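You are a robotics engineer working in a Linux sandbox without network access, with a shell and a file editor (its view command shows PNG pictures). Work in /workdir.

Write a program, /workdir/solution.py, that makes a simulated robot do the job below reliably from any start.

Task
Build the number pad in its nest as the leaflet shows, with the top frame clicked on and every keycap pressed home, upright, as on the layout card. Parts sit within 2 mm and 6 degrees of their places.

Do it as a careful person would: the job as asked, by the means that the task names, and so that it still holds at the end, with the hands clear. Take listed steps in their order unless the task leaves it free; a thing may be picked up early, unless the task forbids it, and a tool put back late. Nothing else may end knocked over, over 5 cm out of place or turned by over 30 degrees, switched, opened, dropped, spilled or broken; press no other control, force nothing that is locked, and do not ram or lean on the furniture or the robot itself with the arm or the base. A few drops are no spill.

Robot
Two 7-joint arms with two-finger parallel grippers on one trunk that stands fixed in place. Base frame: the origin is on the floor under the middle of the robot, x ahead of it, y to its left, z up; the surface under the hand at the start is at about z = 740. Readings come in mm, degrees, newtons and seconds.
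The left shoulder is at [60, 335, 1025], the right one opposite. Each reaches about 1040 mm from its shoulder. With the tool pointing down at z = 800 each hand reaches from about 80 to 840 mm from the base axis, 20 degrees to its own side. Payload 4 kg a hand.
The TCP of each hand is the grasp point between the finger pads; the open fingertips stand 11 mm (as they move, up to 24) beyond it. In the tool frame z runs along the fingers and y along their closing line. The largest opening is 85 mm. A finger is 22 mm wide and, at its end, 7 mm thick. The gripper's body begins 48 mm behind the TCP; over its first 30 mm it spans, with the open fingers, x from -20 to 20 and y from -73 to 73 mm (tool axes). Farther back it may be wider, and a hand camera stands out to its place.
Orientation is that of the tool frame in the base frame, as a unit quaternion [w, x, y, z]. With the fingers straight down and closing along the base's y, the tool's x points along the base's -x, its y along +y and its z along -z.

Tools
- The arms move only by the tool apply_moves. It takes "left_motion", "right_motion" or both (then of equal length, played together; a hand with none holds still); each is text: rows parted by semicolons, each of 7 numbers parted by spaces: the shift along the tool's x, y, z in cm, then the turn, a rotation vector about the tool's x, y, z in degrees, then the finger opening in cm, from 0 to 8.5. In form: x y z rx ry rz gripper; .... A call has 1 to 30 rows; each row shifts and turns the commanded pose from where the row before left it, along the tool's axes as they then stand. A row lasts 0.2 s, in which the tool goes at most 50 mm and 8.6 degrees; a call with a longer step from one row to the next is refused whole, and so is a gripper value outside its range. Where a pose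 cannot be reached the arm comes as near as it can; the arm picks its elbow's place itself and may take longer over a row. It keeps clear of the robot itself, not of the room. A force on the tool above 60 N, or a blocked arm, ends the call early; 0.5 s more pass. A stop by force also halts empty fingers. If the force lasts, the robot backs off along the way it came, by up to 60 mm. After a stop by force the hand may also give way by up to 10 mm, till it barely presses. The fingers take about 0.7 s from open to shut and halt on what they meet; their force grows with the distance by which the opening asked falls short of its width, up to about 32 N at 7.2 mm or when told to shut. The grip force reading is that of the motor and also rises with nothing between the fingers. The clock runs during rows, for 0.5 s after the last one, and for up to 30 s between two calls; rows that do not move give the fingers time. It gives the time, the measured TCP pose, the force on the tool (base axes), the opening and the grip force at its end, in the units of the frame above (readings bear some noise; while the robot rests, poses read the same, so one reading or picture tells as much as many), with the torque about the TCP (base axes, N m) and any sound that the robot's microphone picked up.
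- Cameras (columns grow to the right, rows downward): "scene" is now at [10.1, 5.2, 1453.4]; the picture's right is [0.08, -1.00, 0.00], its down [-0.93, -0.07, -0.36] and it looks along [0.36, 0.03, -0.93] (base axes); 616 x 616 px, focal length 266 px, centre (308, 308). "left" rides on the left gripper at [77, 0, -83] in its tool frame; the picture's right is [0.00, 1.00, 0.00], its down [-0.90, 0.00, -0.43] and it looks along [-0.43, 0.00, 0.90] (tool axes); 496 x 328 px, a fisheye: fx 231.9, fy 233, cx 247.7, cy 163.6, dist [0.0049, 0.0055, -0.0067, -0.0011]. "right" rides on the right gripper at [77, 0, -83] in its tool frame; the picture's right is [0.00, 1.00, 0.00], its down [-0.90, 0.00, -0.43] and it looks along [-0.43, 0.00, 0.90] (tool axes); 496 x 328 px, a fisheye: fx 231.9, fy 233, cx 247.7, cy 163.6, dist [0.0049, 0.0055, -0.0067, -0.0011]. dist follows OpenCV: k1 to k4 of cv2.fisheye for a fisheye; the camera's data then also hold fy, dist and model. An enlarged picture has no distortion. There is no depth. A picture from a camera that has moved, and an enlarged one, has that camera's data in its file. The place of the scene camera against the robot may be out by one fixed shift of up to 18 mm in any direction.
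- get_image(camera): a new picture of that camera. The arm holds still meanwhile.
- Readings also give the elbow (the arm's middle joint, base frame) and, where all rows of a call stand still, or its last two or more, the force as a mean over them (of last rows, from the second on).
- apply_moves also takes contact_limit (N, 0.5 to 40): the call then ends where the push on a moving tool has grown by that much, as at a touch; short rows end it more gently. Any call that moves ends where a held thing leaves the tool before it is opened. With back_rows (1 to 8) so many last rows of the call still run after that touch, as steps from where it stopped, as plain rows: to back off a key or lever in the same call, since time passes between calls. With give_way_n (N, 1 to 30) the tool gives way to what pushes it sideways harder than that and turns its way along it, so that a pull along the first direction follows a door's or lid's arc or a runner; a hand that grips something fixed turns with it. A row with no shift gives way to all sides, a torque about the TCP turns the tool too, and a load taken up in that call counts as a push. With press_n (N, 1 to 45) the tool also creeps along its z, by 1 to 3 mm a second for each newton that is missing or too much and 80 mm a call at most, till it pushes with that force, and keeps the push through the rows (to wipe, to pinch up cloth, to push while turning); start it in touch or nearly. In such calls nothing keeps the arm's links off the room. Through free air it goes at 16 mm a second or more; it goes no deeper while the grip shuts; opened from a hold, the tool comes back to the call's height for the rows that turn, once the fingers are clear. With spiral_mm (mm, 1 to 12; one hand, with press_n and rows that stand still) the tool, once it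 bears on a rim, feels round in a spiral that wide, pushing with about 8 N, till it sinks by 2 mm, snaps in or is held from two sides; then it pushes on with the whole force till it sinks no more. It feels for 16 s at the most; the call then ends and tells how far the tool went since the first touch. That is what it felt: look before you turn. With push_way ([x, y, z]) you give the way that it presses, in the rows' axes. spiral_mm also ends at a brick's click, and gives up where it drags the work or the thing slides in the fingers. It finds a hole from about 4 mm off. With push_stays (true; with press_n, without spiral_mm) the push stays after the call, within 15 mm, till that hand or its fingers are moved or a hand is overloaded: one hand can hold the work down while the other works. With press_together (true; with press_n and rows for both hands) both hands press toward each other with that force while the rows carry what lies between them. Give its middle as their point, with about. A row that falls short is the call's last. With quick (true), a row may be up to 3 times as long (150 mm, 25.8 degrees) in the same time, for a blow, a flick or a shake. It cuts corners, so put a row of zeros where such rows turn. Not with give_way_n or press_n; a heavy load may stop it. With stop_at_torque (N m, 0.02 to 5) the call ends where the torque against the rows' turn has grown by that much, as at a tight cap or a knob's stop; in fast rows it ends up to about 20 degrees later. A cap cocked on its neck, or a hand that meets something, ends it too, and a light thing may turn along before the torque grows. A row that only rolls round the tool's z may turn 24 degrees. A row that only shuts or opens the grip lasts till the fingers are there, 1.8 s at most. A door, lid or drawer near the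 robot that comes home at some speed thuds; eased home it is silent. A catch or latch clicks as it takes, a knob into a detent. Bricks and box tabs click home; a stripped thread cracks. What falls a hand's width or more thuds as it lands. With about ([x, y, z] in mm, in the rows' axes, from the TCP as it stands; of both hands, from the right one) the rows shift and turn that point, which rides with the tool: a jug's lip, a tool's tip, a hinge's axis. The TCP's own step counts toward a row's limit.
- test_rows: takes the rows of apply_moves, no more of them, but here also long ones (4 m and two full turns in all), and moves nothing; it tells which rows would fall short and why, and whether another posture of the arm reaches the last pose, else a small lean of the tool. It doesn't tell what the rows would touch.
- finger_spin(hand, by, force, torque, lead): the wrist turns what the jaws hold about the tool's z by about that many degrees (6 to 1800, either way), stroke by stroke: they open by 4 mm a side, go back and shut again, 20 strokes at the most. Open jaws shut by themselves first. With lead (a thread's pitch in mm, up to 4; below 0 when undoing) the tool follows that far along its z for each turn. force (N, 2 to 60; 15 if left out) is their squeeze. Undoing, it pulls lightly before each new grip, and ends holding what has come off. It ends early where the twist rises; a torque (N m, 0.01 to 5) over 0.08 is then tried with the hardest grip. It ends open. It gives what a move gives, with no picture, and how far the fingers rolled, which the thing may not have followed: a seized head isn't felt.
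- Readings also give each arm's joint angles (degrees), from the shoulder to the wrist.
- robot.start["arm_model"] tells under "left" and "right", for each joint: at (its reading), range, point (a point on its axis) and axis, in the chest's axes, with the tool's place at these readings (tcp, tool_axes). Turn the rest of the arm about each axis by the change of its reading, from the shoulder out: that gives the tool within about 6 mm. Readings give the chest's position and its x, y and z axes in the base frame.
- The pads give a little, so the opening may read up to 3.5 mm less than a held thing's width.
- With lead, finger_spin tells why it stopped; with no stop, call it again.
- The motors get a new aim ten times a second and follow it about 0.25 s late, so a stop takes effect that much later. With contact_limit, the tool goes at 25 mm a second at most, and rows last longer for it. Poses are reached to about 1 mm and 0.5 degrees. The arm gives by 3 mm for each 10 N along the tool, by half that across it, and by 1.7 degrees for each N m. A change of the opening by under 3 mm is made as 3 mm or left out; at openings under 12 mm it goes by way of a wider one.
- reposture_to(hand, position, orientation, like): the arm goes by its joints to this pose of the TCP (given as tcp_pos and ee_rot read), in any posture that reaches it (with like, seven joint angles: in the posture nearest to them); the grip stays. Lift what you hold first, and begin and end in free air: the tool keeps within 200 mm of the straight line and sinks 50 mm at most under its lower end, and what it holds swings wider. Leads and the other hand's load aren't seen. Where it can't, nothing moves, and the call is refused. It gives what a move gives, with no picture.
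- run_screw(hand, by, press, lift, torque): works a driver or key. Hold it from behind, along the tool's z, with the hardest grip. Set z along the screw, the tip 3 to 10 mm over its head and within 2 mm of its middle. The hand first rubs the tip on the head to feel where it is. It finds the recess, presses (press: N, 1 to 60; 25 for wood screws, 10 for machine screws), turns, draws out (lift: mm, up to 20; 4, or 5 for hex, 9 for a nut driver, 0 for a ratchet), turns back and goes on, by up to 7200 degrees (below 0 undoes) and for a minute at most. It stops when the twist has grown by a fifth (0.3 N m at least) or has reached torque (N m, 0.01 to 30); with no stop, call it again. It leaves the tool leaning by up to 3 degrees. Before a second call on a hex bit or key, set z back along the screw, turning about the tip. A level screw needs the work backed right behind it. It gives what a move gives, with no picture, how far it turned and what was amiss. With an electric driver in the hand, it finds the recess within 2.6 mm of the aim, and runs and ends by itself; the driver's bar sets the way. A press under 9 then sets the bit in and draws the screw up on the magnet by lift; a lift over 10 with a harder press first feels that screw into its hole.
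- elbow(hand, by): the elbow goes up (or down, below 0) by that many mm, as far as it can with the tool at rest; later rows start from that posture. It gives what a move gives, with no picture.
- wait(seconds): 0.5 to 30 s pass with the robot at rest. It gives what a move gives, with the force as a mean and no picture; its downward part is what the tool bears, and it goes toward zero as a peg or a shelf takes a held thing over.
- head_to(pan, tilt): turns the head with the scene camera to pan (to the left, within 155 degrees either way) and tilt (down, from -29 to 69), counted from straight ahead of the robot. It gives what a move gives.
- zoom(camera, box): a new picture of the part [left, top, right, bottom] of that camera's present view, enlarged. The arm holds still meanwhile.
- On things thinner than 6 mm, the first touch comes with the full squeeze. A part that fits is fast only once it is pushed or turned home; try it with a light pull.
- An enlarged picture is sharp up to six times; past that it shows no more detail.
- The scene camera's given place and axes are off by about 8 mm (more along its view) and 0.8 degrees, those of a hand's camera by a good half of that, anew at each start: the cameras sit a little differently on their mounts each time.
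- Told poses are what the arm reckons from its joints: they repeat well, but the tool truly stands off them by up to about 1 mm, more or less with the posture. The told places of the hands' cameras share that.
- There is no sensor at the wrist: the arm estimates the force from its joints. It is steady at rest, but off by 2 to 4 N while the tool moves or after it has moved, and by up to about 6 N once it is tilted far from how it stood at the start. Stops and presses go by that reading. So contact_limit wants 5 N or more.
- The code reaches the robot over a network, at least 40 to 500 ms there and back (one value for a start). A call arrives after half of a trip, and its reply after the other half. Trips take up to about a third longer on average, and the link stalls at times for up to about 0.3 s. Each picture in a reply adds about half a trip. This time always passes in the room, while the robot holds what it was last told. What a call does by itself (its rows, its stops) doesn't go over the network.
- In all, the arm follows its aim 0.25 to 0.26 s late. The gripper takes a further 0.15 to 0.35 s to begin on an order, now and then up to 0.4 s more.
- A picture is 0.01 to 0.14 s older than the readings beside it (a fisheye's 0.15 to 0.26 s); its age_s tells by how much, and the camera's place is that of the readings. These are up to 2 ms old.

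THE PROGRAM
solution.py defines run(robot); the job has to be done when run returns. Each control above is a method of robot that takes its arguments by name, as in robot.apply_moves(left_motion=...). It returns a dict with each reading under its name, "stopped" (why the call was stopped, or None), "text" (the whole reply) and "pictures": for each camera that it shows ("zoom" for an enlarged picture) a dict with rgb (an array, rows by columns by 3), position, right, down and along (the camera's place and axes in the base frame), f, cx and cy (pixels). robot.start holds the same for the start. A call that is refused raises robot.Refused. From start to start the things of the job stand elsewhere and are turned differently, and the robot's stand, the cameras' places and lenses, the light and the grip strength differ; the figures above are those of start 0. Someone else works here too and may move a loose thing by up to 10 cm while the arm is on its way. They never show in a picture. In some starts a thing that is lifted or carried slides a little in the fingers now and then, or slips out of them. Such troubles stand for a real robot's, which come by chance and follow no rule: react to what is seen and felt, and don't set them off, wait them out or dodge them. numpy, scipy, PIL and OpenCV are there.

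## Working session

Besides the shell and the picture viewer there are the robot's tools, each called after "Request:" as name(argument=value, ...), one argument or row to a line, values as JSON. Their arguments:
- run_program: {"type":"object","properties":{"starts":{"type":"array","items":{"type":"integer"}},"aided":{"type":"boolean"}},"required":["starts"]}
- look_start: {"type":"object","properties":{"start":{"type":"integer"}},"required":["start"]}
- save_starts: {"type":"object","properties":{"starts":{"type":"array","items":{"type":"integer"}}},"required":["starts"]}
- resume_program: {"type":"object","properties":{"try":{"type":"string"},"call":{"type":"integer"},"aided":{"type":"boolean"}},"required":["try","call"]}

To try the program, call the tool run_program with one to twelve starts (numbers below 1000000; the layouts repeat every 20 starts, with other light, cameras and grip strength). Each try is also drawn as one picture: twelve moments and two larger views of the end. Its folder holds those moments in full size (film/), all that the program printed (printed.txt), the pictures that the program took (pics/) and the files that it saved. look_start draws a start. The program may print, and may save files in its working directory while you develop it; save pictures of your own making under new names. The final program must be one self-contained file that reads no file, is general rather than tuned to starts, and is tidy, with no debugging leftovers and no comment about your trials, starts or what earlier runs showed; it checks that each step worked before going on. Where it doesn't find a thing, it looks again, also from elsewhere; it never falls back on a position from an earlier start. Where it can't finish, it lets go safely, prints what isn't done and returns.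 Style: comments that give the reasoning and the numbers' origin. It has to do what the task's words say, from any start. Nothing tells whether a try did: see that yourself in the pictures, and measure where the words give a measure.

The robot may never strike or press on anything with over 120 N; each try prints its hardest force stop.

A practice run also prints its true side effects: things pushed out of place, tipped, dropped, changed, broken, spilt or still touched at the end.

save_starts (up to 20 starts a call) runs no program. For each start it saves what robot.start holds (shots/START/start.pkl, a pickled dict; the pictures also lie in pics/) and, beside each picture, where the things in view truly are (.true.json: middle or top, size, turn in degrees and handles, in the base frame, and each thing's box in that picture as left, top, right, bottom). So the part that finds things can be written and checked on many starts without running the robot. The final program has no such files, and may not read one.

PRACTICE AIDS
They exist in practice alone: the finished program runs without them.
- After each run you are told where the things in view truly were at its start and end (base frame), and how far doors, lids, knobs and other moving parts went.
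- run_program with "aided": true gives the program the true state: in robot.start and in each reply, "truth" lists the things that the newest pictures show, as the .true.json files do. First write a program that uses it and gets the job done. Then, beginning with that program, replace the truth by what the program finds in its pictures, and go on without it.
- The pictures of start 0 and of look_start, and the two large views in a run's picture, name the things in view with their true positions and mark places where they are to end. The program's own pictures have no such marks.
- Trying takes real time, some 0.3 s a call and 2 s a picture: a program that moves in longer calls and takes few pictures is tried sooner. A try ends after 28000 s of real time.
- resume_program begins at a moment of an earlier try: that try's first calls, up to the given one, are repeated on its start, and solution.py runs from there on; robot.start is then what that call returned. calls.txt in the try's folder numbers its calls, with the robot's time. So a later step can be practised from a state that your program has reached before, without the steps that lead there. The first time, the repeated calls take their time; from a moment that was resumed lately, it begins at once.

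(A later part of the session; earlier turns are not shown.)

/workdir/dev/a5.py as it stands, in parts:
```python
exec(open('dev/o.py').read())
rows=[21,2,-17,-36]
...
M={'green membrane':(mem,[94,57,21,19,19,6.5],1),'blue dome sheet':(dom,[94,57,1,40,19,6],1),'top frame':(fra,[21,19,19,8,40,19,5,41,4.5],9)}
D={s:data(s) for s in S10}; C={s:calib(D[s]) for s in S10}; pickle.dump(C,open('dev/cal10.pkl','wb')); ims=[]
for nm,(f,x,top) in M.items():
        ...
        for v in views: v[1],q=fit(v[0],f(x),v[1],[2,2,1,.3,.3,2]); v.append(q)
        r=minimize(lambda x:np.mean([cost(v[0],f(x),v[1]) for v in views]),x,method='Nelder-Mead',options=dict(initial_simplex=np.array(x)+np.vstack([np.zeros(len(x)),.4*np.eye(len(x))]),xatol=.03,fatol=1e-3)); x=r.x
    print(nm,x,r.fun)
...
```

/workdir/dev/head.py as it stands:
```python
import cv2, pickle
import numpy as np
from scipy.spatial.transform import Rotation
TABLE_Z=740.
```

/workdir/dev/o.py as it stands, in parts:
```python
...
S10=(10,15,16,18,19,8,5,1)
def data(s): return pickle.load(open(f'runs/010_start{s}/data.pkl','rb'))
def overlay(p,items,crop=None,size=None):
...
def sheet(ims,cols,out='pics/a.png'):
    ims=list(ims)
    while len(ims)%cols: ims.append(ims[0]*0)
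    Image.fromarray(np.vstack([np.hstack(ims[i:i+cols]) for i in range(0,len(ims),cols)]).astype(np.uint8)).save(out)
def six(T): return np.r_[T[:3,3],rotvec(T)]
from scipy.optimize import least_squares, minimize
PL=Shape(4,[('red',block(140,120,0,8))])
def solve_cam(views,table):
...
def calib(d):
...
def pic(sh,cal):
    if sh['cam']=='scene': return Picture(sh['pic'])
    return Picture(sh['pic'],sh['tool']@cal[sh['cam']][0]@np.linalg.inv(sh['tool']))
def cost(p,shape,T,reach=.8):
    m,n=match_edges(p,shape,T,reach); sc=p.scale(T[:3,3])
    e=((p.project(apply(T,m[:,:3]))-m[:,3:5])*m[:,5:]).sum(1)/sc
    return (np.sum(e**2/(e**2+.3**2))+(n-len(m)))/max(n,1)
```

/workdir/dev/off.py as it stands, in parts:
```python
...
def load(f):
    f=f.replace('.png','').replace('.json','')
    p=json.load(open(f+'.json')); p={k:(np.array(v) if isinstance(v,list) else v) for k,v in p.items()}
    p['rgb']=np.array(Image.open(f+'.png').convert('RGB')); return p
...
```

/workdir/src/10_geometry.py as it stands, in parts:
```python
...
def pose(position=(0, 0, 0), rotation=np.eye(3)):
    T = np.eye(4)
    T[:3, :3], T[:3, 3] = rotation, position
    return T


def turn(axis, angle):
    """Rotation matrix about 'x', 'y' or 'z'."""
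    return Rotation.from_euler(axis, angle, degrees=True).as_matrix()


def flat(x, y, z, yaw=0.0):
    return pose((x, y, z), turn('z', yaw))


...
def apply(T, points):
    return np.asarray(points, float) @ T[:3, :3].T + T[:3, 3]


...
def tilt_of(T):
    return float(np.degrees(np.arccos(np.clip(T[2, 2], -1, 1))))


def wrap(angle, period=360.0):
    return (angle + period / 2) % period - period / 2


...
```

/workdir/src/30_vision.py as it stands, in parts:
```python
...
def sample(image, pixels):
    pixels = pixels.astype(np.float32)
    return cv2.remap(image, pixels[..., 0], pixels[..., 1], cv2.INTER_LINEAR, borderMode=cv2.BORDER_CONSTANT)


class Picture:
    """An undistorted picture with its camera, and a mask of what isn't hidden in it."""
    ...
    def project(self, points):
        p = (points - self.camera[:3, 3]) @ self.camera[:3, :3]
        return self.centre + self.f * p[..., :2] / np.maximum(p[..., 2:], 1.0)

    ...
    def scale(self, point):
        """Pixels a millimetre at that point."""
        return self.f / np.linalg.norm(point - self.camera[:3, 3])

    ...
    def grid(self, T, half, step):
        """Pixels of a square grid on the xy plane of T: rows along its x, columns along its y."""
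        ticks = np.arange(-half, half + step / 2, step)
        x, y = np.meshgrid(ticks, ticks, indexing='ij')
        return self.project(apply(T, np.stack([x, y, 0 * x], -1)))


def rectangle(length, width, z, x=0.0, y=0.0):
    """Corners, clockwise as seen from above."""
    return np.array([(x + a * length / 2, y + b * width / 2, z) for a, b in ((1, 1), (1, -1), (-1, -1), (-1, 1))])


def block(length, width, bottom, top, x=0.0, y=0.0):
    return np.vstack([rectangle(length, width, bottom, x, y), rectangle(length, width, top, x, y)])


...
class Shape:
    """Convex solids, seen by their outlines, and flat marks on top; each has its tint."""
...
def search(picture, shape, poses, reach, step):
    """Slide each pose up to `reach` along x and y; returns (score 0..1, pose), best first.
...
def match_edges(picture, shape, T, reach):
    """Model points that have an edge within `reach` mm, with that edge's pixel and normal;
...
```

View /workdir/pics/a.png

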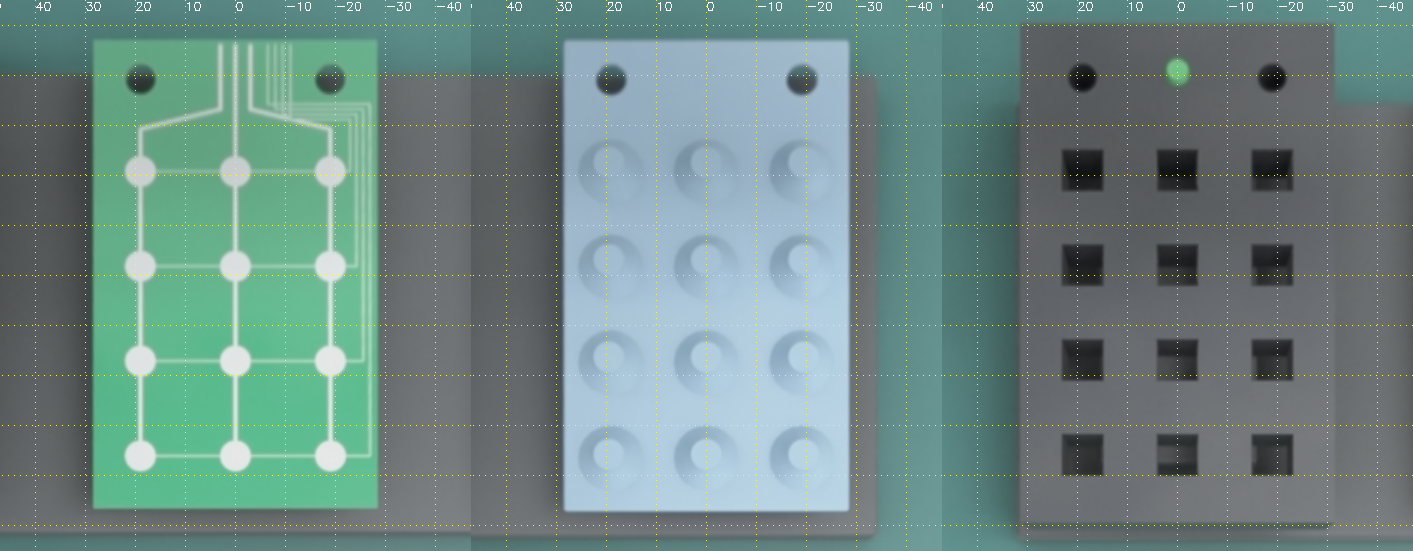

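```bash
cd /workdir && cat > dev/a6.py <<'EOF'
exec(open('dev/o.py').read())
D={s:data(s) for s in S10}; C=pickle.load(open('dev/cal10.pkl','rb'))
def octa(w,z,c): return np.array([(sx*(w/2-a),sy*(w/2-b),z) for sx in(1,-1) for sy in(1,-1) for a,b in((0,c),(c,0))])
def body(x): return np.vstack([octa(x[0],0,x[5]),octa(x[1],-x[2],x[5])])
def stem(x): return block(x[3],x[3],-x[4],-x[2])
def cap(x,tint): return Shape(1,[(tint,body(x)),(tint,stem(x))])
def rest(x,c,yaw,tilt):
    R=turn('z',yaw)@turn('y',tilt); v=np.vstack([body(x),stem(x)])@R.T
    mid=(v.max(0)+v.min(0))/2; return pose([c[0]-mid[0],c[1]-mid[1],c[2]-v[:,2].min()],R)
x=np.array([15.5,18,10.5,7,17.5,.5]); views=[]
for s in S10:
    for sh in D[s]['shots']:
        if sh['tag'].endswith('keycap'):
            p=pic(sh,C[s]); t=sh['truth'][sh['tag']]; tint={'de':'red','en':'green'}.get(sh['tag'][:2],'white')
            c=[*t['centre'][:2],744 if t['centre'][2]>751 else 740]
            res=[search(p,cap(x,tint),[rest(x,c,a,tl) for a in range(0,360 if 10<tl<170 else 90,6)],4,.5)[0] for tl in(0,48,97,180)]
            k=[abs(t['tilt']-tl)<10 for tl in(0,48,97,180)].index(True)
            views.append([p,res[k][1],tint,t,sh,s,np.array([r[0] for r in res]),k])
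for it in range(3):
    for v in views:
        T,q=fit(v[0],cap(x,v[2]),v[1],[2,2,0,0,0,5]); v[1]=T
    def f(y):
        tot=0
        for v in views:
            T=v[1].copy(); low=apply(T,np.vstack([body(y),stem(y)]))[:,2].min(); z0=744 if v[3]['centre'][2]>751 else 740
            ray=T[:3,3]-v[0].camera[:3,3]; T[:3,3]+=ray/ray[2]*(z0-low)
            T,q=fit(v[0],cap(y,v[2]),T,[2,2,0,0,0,5],(.6,)); tot+=cost(v[0],cap(y,v[2]),T,.6)*(3 if v[7] else 1)
        return tot/len(views)
    if it==0:
        def g(y5): return f(np.r_[y5[:4],17.5,y5[4]])
        y=x[[0,1,2,3,5]]; r=minimize(g,y,method='Nelder-Mead',options=dict(initial_simplex=y+np.vstack([np.zeros(5),.4*np.eye(5)]),xatol=.05,fatol=2e-3,maxfev=120)); x=np.r_[r.x[:4],17.5,r.x[4]]; print(x,r.fun)
errs=[]
for v in views:
    T,q=fit(v[0],cap(x,v[2]),v[1],[2,2,5,0,0,5]); T6,q6=fit(v[0],cap(x,v[2]),v[1],[2,2,0,9,9,5])
    e=v[4]['tool'][:3,:3].T@np.r_[v[1][:2,3]-v[3]['centre'][:2],0]
    if v[7]==0: errs.append(np.r_[e[:2],T[2,3]-v[1][2,3]])
    if v[7] or v[6].argmax()!=v[7] or v[6][0]-v[6][1:].max()<.1: print(v[5],v[3]['name'][:5],v[7],v[6],'dz %.1f tilt %.1f q %.2f'%(T[2,3]-v[1][2,3],tilt_of(T6),q))
print('upright err (tool axes), dz',np.mean(errs,0),np.std(errs,0),len(errs))
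sheet([overlay(v[0],[(cap(x,v[2]),v[1])],(v[1][:3,3]-[0,0,3],17),250) for v in ([v for v in views if v[7]][:14]+[v for v in views if not v[7]][:4])],6)
EOF
time python3 dev/a6.py
```

```text
[15.11 17.92 10.2   7.4  17.5   0.17] 0.2725968085978729
10 eight 3 [0.72 0.75 0.62 0.84] dz 1.3 tilt 177.1 q 0.96
10 eight 3 [0.73 0.75 0.65 0.79] dz 0.5 tilt 176.3 q 0.87
15 six k 0 [0.94 0.85 0.69 0.76] dz 1.3 tilt 0.1 q 1.00
15 four  1 [0.57 0.83 0.63 0.51] dz -0.6 tilt 48.2 q 0.98
15 four  1 [0.49 0.91 0.52 0.49] dz -1.4 tilt 49.0 q 1.00
15 delet 0 [0.93 0.88 0.72 0.78] dz -0.5 tilt 0.6 q 1.00
16 seven 0 [0.95 0.85 0.71 0.76] dz 1.4 tilt 0.5 q 1.00
16 one k 2 [0.38 0.4  0.81 0.43] dz 1.7 tilt 95.2 q 0.95
16 one k 2 [0.4  0.49 0.72 0.42] dz 2.0 tilt 97.9 q 0.97
16 delet 0 [0.9  0.84 0.7  0.74] dz 0.1 tilt 0.5 q 1.00
16 enter 0 [0.74 0.67 0.51 0.55] dz -0.6 tilt 9.4 q 0.85
18 five  2 [0.53 0.69 0.87 0.65] dz 0.2 tilt 96.8 q 1.00
18 five  2 [0.52 0.48 0.85 0.51] dz 2.7 tilt 95.7 q 0.90
18 delet 0 [0.91 0.85 0.69 0.75] dz -0.5 tilt 0.2 q 1.00
18 enter 1 [0.52 0.89 0.46 0.45] dz -2.3 tilt 48.1 q 0.99
18 enter 1 [0.67 0.79 0.5  0.68] dz -0.5 tilt 45.4 q 0.99
19 enter 1 [0.33 0.78 0.38 0.39] dz -2.7 tilt 49.9 q 1.00
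19 enter 1 [0.4  0.69 0.38 0.39] dz -1.8 tilt 48.1 q 0.93
19 enter 1 [0.34 0.81 0.39 0.38] dz -2.4 tilt 49.5 q 1.00
19 enter 1 [0.37 0.68 0.37 0.37] dz -1.6 tilt 48.1 q 0.94
19 three 2 [0.49 0.49 0.88 0.55] dz 0.3 tilt 95.2 q 1.00
19 three 2 [0.47 0.45 0.85 0.48] dz 1.7 tilt 96.5 q 0.91
19 delet 0 [0.95 0.87 0.73 0.83] dz -0.0 tilt 0.5 q 1.00
19 seven 0 [0.91 0.83 0.67 0.75] dz 0.8 tilt 1.5 q 1.00
5 seven 0 [0.93 0.88 0.74 0.8 ] dz 0.6 tilt 0.9 q 1.00
5 delet 0 [0.94 0.87 0.74 0.83] dz 0.4 tilt 1.6 q 1.00
1 enter 0 [0.28 0.22 0.22 0.2 ] dz -1.8 tilt 1.2 q 0.44
upright err (tool axes), dz [-0.74 -0.02  0.1 ] [0.56 0.74 0.88] 25
real	0m16.505s
user	0m16.319s
sys	0m0.382s
```

View /workdir/pics/a.png

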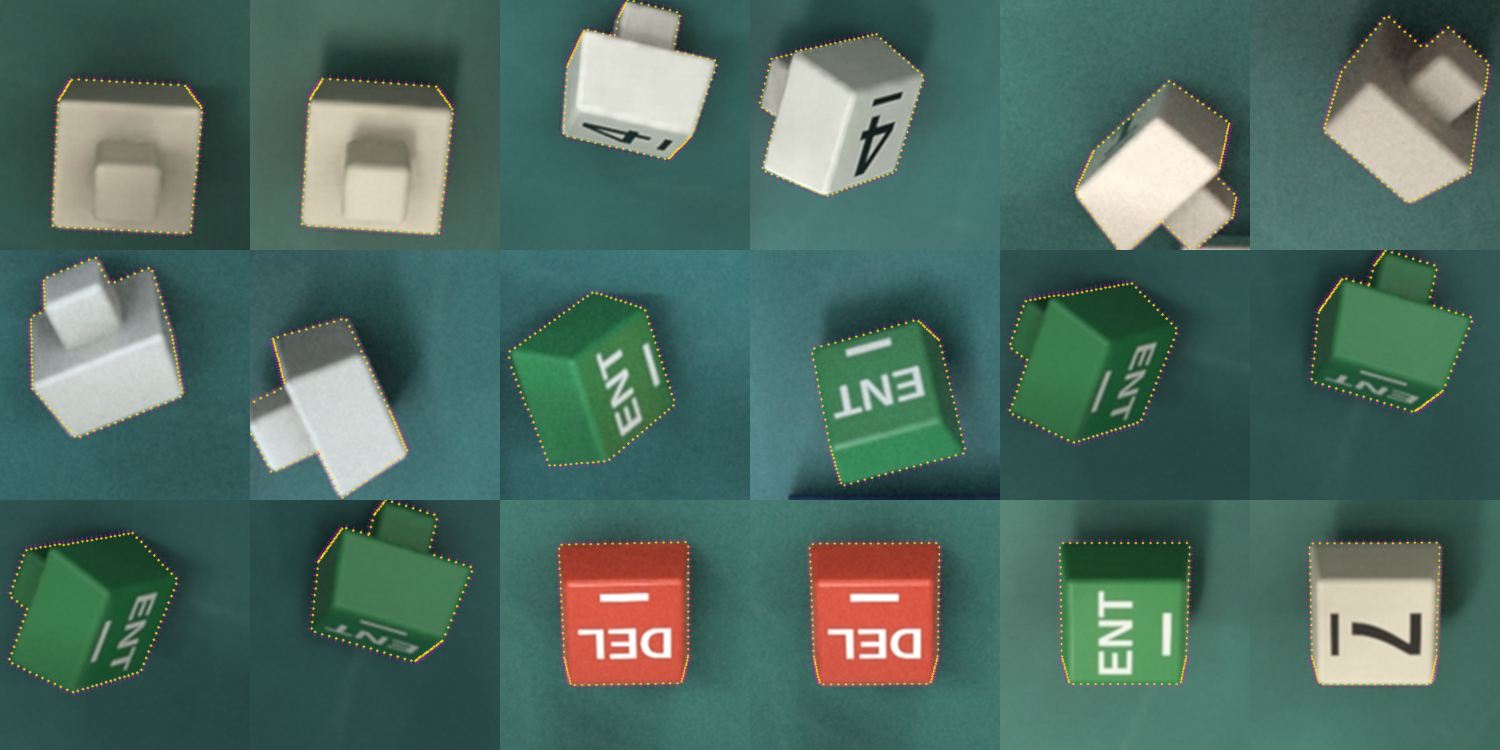

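```bash
cd /workdir && sed -i 's/block(140,120,0,8)/block(139.2,119.2,0,8)/' dev/o.py && python3 - <<'EOF'
exec(open('dev/o.py').read())
pickle.dump({s:calib(data(s)) for s in S10},open('dev/cal10.pkl','wb'))
EOF
python3 dev/a6.py | sed -n '1p;$p'; python3 dev/a5.py | grep -v '^  ' ; python3 dev/a5.py | awk '/^  /{gsub(/[\[\]]/," ");z+=$3;x+=$1;n++; if(n%8==0||n==23){print x/8,z/8;z=0;x=0}}'
cat > dev/a7.py <<'EOF'
exec(open('dev/o.py').read())
D={s:data(s) for s in S10}; C=pickle.load(open('dev/cal10.pkl','rb'))
NAMES=dict(zip('zero one two three four five six seven eight nine delete enter'.split(),list('0123456789')+['DEL','ENT']))
BODY=np.vstack([rectangle(15.1,15.1,0),rectangle(17.8,17.8,-10.2)]); STEM=block(7.4,7.4,-17.5,-10.2)
acc={n:[] for n in NAMES.values()}
for s in S10:
    corr=None
    for sh in sorted([x for x in D[s]['shots'] if 'pic' in x],key=lambda x:x['tag']!='wide'):
        p=pic(sh,C[s])
        if sh['cam']=='scene':
            if corr is None:
                best=None
                for t in D[s]['shots'][:8]:
                    q=Picture(t['pic']); N=C[s]['left'][1]
                    sc,T=search(q,PL,[N@flat(0,0,dz,a) for a in(-2,0,2) for dz in(0,)],40,2)[0]
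                    T,ag=fit(q,PL,T,[30,30,20,.8,.8,2],(8,4,2,1.5,1))
                    n=match_edges(q,PL,T,1)[0]
                    if best is None or len(n)*ag>best[0]: best=(len(n)*ag,T)
                corr=N@np.linalg.inv(best[1]); print(s,'scene',best[0],six(np.linalg.inv(N)@best[1]))
            p=Picture(sh['pic'],corr)
        for k,t in sh['truth'].items():
            if k.endswith('keycap') and t['tilt']<5 and t['centre'][2]<751 and sh['tag']!='wide':
                T=flat(*t['centre'][:2],757.5,t['yaw']+90); px=p.project(T[:3,3]); m=14*p.scale(T[:3,3])
                if not(m<px.min() and px.max()<len(p.rgb)-m): continue
                n=NAMES[k.split()[0]]; tint={'DEL':'red','ENT':'green'}.get(n,'white'); shp=Shape(1,[(tint,BODY),(tint,STEM)])
                sc,T1=search(p,shp,[T],8,.5)[0]; T1,q=fit(p,shp,T1,[2,2,0,0,0,1])
                if q>.9 and sc>.6:
                    g=sample(p.rgb.min(2),p.grid(T1,7,.05)); g=-g if tint=='white' else g
                    lo,hi=np.percentile(g[20:-20,20:-20],[30,95]); acc[n].append((p.scale(T[:3,3]),(g-lo)/(hi-lo)))
ims=[];G={}
for n,l in acc.items():
    w=np.array([a[0]**3 for a in l]); g=np.tensordot(w/w.sum(),np.array([a[1] for a in l]),1); G[n]=g
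    print(n,len(l),np.sort([round(a[0],1) for a in l])[-3:],end='; ')
    ims.append(np.dstack([np.clip(g[::-1,::-1]*220,0,255)]*3))
pickle.dump(G,open('dev/glyphs.pkl','wb')); sheet(ims,6)
EOF
python3 dev/a7.py; fc-list | grep -i -E 'liberation|arial|helvet|nimbus' | head -3
```

```text
[15.06 17.8  10.13  7.03 17.5   0.34] 0.2954868912894568
upright err (tool axes), dz [-0.4  -0.01 -0.09] [0.55 0.74 0.91] 25
green membrane [94.27 57.04 20.83 18.94 18.97  6.33] 0.10091828780752318
blue dome sheet [93.96 57.    1.04 39.09 19.08  6.06] 0.02526910870542996
top frame [21.04 18.98 18.97  8.21 39.51 18.97  5.69 40.76  4.85] 0.05890615976509805
-0.02375 0.27875
0.6225 -0.4725
-0.10375 0.3825
10 scene 133.0 [27.55 -2.11 10.71 -0.38  0.27  0.2 ]
15 scene 133.0 [12.36 -3.79 -9.49 -0.04  1.33 -0.5 ]
16 scene 133.0 [ 0.62 -9.33  0.65 -0.29  0.3   0.55]
18 scene 133.0 [-17.64  11.92   1.25  -0.06   0.99  -0.44]
19 scene 83.0 [13.94  4.18  8.23 -0.45 -0.01 -0.01]
8 scene 133.0 [-18.29  -9.09 -14.82  -0.32   1.57   0.02]
5 scene 133.0 [-4.66 -1.79  3.56  0.53  1.64  0.64]
1 scene 131.00751879699249 [-18.99   3.24   5.17   0.73   1.71   0.5 ]
0 11 [2.1 2.1 2.2]; 1 11 [2.1 2.3 2.4]; 2 14 [1.9 2.1 4.9]; 3 11 [1.9 1.9 2.1]; 4 12 [2.  2.2 2.3]; 5 14 [2.  2.  2.1]; 6 14 [2.2 2.6 4.5]; 7 21 [4.6 4.7 4.7]; 8 10 [2.2 2.5 4.8]; 9 11 [2.  2.1 2.5]; DEL 20 [4.7 4.8 4.8]; ENT 4 [1.8 4.4 4.9]; bash: fc-list: command not found
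```

View /workdir/pics/a.png

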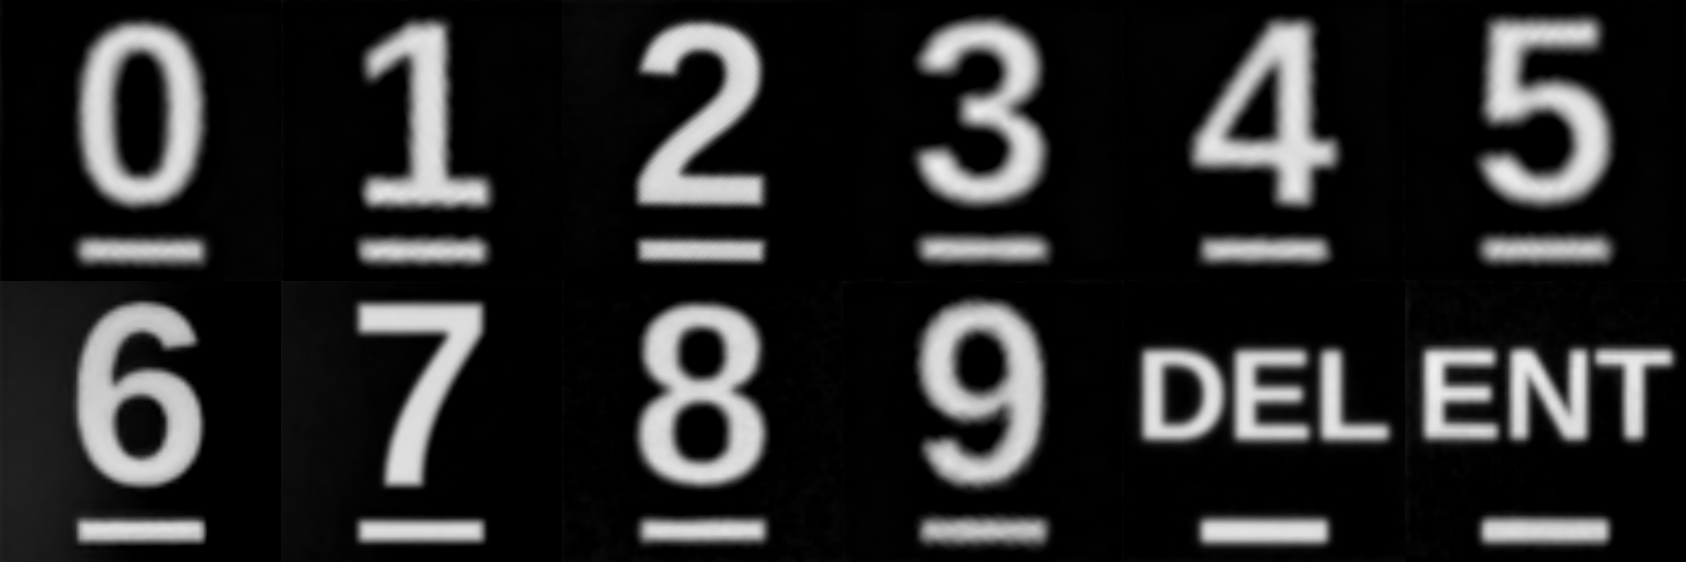

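```bash
cd /workdir && cat > dev/mkglyph.py <<'EOF'
import pickle,cv2,numpy as np,textwrap,sys
G=pickle.load(open('dev/glyphs.pkl','rb')); out='LEGENDS = {\n'
for n,g in G.items():
    # centre on the underline, which all legends share
    u=g[10:50]>.5; ii,jj=np.nonzero(u); dx=(ii.mean()+10)*.05-7+5.5; dy=jj.mean()*.05-7
    m=(cv2.GaussianBlur(g,(0,0),1)>.52).astype(np.uint8); m[:50]=0
    cs,hier=cv2.findContours(m,cv2.RETR_CCOMP,cv2.CHAIN_APPROX_NONE); rings=[]
    for c,h in zip(cs,hier[0]):
        if cv2.contourArea(c)<200: continue
        a=cv2.approxPolyDP(c,3.4 if len(n)==1 else 4,True)[:,0].astype(float)
        up=a[:,1]*.05-7-dx; right=-(a[:,0]*.05-7-dy)
        area=np.sum(right*np.roll(up,-1)-np.roll(right,-1)*up)
        P=np.c_[right,up]
        if (area>0)==(h[3]<0): P=P[::-1]
        rings.append(' '.join('%d,%d'%(round(x*10),round(y*10)) for x,y in P))
    print(n,round(dx,2),round(dy,2),'underline',np.ptp(ii)*.05,np.ptp(jj)*.05,file=sys.stderr)
    head="    '%s': "%n; lines=textwrap.wrap(' / '.join(rings),112-len(head),break_on_hyphens=False)
    out+=head+("\n"+' '*len(head)).join("'%s%s'"%(l,' ' if i<len(lines)-1 else '') for i,l in enumerate(lines))+',\n'
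print(out+'}')
EOF
python3 dev/mkglyph.py > dev/legends.txt; wc dev/legends.txt; cat dev/legends.txt; python3 - <<'EOF'
import json,glob,numpy as np
rel=[];N=[]
for s in range(20):
    f=glob.glob(f'/workdir/shots/{s}/**/*scene*.true.json',recursive=True)[0]; t=json.load(open(f)); t=t if isinstance(t,list) else t.get('things',t)
    t={x['name']:x for x in t}
    c=np.array(t['keycap carrier']['centre'])+[0,215,0]; N.append([*c[:2],t['keycap carrier']['yaw'],t['keycap carrier']['foot_top_z'][0]])
    rel+=[np.array(x['centre'])-c for k,x in t.items() if k.endswith('keycap')]
    print(s,c[:2],[(k[:5],(np.array(t[k]['centre'])-c)[:2].tolist(),t[k]['yaw']) for k in('green membrane','leaflet','layout card') if k in t])
rel=np.array(rel); print(rel.min(0),rel.max(0)); print(np.array(N).min(0),np.array(N).max(0))
EOF
```

```text
  32  390 2616 dev/legends.txt
LEGENDS = {
    '0': '-6,-31 -17,-27 -26,-16 -29,-6 -30,19 -26,43 -19,52 -7,58 4,58 16,54 22,47 28,30 29,5 26,-12 20,-22 '
         '9,-30 / 11,-11 14,20 10,38 4,45 -2,46 -7,44 -13,35 -15,6 -10,-15 -5,-18 3,-19',
    '1': '-25,-32 -28,-28 -26,-20 -11,-20 -5,-16 -6,40 -10,42 -24,33 -27,36 -26,44 -7,57 7,58 11,55 11,-15 14,-19 '
         '30,-20 32,-24 31,-31',
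    '2': '-30,-30 -31,-20 -26,-11 10,24 13,31 11,41 3,46 -8,44 -14,34 -28,35 -27,44 -19,54 -8,58 3,59 16,56 26,48 '
         '29,32 26,21 -7,-10 -10,-16 29,-18 29,-31',
    '3': '-7,-31 -20,-27 -26,-22 -31,-11 -29,-7 -20,-6 -10,-16 1,-19 8,-17 13,-10 14,-2 8,5 -6,8 -10,11 -7,20 '
         '3,21 9,26 11,31 10,40 2,45 -6,45 -18,35 -27,35 -30,39 -22,52 -6,58 6,58 18,53 24,47 27,39 25,25 15,14 '
         '28,3 30,-3 28,-16 21,-26 4,-31',
    '4': '7,-29 7,-18 3,-13 -28,-13 -35,-9 -34,0 2,56 8,58 19,58 22,55 22,5 25,0 33,-2 35,-5 33,-12 23,-15 22,-29 '
         '18,-32 / -1,-1 6,2 7,33 5,36 0,34 -19,3 -17,0',
    '5': '0,-31 -13,-30 -25,-24 -30,-16 -29,-10 -18,-9 -7,-18 3,-18 10,-14 15,-5 12,8 3,16 -6,15 -16,10 -26,10 '
         '-29,13 -28,52 -24,58 22,59 25,55 23,48 -6,47 -13,42 -14,30 -11,26 7,28 15,26 26,18 29,11 29,-13 24,-21 '
         '15,-28',
    '6': '-7,-31 -18,-26 -28,-13 -31,0 -31,26 -26,42 -18,52 -3,58 14,56 22,50 26,42 25,39 14,37 6,44 -3,45 -10,39 '
         '-14,31 -15,21 -13,18 -2,24 14,24 24,17 29,8 30,-5 26,-18 18,-27 7,-32 / 12,-11 13,3 7,12 -3,13 -12,7 '
         '-14,-4 -6,-18 2,-19',
    '7': '-17,-23 -11,0 13,43 -29,45 -31,56 -28,58 29,58 30,44 8,6 2,-12 0,-30 -2,-32 -16,-32',
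    '8': '-10,-31 -21,-27 -28,-19 -31,-11 -29,5 -18,15 -29,29 -28,43 -22,52 -10,57 15,55 23,50 28,40 26,27 16,15 '
         '29,2 29,-15 20,-27 7,-31 / 11,29 11,40 5,46 -6,47 -13,38 -12,27 -4,20 4,21 / 13,-13 13,2 6,9 -6,9 -14,1 '
         '-15,-11 -8,-20 4,-21',
    '9': '-12,-31 -20,-27 -28,-14 -17,-10 -9,-17 2,-18 11,-8 12,6 9,7 -3,2 -17,3 -28,14 -31,27 -27,47 -20,55 '
         '-8,58 8,58 16,53 25,41 29,27 28,1 24,-14 12,-28 -2,-31 / 5,14 11,21 12,34 4,44 -5,46 -14,38 -15,24 '
         '-9,15 -1,12',
    'DEL': '-40,-9 -60,-7 -59,34 -38,35 -24,27 -21,8 -29,-5 / -31,7 -31,18 -37,26 -48,28 -51,24 -51,2 -48,-2 '
           '-40,-2 / -13,-8 -13,34 20,33 18,28 -4,26 -3,18 16,17 19,12 16,10 -3,9 -4,0 20,-2 20,-9 / 30,-8 30,34 '
           '38,33 39,0 59,-2 62,-4 60,-9',
    'ENT': '-60,-7 -59,35 -26,34 -27,28 -50,27 -49,18 -29,17 -27,12 -31,10 -48,10 -51,2 -48,-1 -26,-2 -26,-8 / '
           '40,-7 40,25 27,29 28,35 60,35 63,33 61,28 50,26 47,-8 / 8,-6 -7,19 -9,-7 -17,-7 -16,35 -5,34 11,7 '
           '13,33 20,34 19,-9',
}
0 [410.  25.] [('green', [-32.0, 230.0], -73.0)]0 -0.02 -0.06 underline 1.0 6.1000000000000005
1 -0.03 -0.08 underline 1.05 6.15
2 -0.0 0.06 underline 0.9500000000000001 6.1000000000000005
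3 0.07 0.0 underline 1.0 6.1000000000000005
4 0.02 -0.01 underline 0.9500000000000001 6.1000000000000005
5 0.04 -0.02 underline 1.0 6.15
6 0.03 -0.01 underline 1.05 6.25
7 0.02 0.02 underline 0.9500000000000001 6.15
8 0.05 -0.04 underline 1.0 6.1000000000000005
9 0.04 -0.02 underline 1.0 6.1000000000000005
DEL 0.01 0.03 underline 1.1500000000000001 6.300000000000001
ENT 0.05 0.04 underline 1.1 6.25
Traceback (most recent call last):
  File "<stdin>", line 6, in <module>
KeyError: 'keycap carrier'
```

```bash
cd /workdir && python3 - <<'EOF'
import json,glob,numpy as np
rel=[];L={}
for s in range(20):
    t={}
    for f in glob.glob(f'/workdir/shots/{s}/**/*.true.json',recursive=True):
        j=json.load(open(f)); t.update({x['name']:x for x in (j if isinstance(j,list) else j.get('things',j))})
    c=np.array(t['bottom case']['centre']) if 'bottom case' in t else np.array(t['keycap carrier']['centre'])+[0,215,0]
    rel+=[np.array(x['centre'])-c for k,x in t.items() if k.endswith('keycap')]
    for k,x in t.items():
        if not k.endswith('keycap'): L.setdefault(k,[]).append([*(np.array(x['centre'])-c)[:2],x['yaw'],x['foot_top_z'][0]])
    L.setdefault('abs nest',[]).append([*c[:2],0,0])
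rel=np.array(rel); print(len(rel),rel.min(0),rel.max(0))
for k,v in L.items(): print(k,len(v),np.min(v,0),np.max(v,0))
EOF
```

```text
Traceback (most recent call last):
  File "<stdin>", line 7, in <module>
KeyError: 'keycap carrier'
```

```bash
cd /workdir && python3 - <<'EOF'
import json,glob,numpy as np
rel=[];L={}
for s in range(20):
    t={}
    for f in glob.glob(f'/workdir/shots/{s}/**/*.true.json',recursive=True):
        j=json.load(open(f)); t.update({x['name']:x for x in (j if isinstance(j,list) else j.get('things',j))})
    if 'bottom case' not in t and 'keycap carrier' not in t: print(s,'no case',list(t)); continue
    c=np.array(t['bottom case']['centre']) if 'bottom case' in t else np.array(t['keycap carrier']['centre'])+[0,215,0]
    rel+=[np.array(x['centre'])-c for k,x in t.items() if k.endswith('keycap')]
    for k,x in t.items():
        if not k.endswith('keycap'): L.setdefault(k,[]).append([*(np.array(x['centre'])-c)[:2],x['yaw'],x['foot_top_z'][0]])
    L.setdefault('abs nest',[]).append([*c[:2],0,0])
rel=np.array(rel); print(len(rel),rel.min(0),rel.max(0))
for k,v in L.items(): print(k,len(v),np.min(v,0),np.max(v,0))
EOF
```

```text
1 no case ['green membrane', 'blue dome sheet', 'top frame', 'seven keycap', 'eight keycap', 'nine keycap', 'four keycap', 'five keycap', 'six keycap', 'one keycap', 'two keycap', 'three keycap', 'zero keycap', 'delete keycap', 'enter keycap', 'leaflet']
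2 no case ['green membrane', 'blue dome sheet', 'top frame', 'seven keycap', 'eight keycap', 'nine keycap', 'four keycap', 'five keycap', 'six keycap', 'one keycap', 'two keycap', 'three keycap', 'zero keycap', 'delete keycap', 'enter keycap', 'key layout card']
4 no case ['green membrane', 'blue dome sheet', 'top frame', 'seven keycap', 'eight keycap', 'nine keycap', 'four keycap', 'five keycap', 'six keycap', 'one keycap', 'two keycap', 'three keycap', 'zero keycap', 'delete keycap', 'enter keycap', 'key layout card']
7 no case ['green membrane', 'blue dome sheet', 'top frame', 'seven keycap', 'eight keycap', 'nine keycap', 'four keycap', 'five keycap', 'six keycap', 'one keycap', 'two keycap', 'three keycap', 'zero keycap', 'delete keycap', 'enter keycap', 'parts rest']
8 no case ['green membrane', 'blue dome sheet', 'top frame', 'seven keycap', 'eight keycap', 'nine keycap', 'four keycap', 'five keycap', 'six keycap', 'one keycap', 'two keycap', 'three keycap', 'zero keycap', 'delete keycap', 'enter keycap', 'parts rest']
14 no case ['green membrane', 'blue dome sheet', 'top frame', 'seven keycap', 'eight keycap', 'nine keycap', 'four keycap', 'five keycap', 'six keycap', 'one keycap', 'two keycap', 'three keycap', 'zero keycap', 'delete keycap', 'enter keycap', 'parts rest']
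15 no case ['green membrane', 'blue dome sheet', 'top frame', 'seven keycap', 'eight keycap', 'nine keycap', 'four keycap', 'five keycap', 'six keycap', 'one keycap', 'two keycap', 'three keycap', 'zero keycap', 'delete keycap', 'enter keycap', 'key layout card']
16 no case ['green membrane', 'blue dome sheet', 'top frame', 'seven keycap', 'eight keycap', 'nine keycap', 'four keycap', 'five keycap', 'six keycap', 'one keycap', 'two keycap', 'three keycap', 'zero keycap', 'delete keycap', 'enter keycap', 'parts rest']
19 no case ['green membrane', 'blue dome sheet', 'top frame', 'seven keycap', 'eight keycap', 'nine keycap', 'four keycap', 'five keycap', 'six keycap', 'one keycap', 'two keycap', 'three keycap', 'zero keycap', 'delete keycap', 'enter keycap', 'leaflet']
132 [-187. -391.    3.] [185. 144.   4.]
green membrane 11 [-117.  227. -105.  757.] [ 66. 273. -59. 757.]
blue dome sheet 11 [ -89.  141. -105.  757.] [ 84. 185. -59. 757.]
top frame 11 [-146.  312. -105.  757.] [ 53. 361. -59. 757.]
keycap carrier 11 [   0. -215.  -90.  740.] [   0. -215.  -90.  740.]
abs nest 11 [ 410. -125.    0.    0.] [560.  75.   0.   0.]
```

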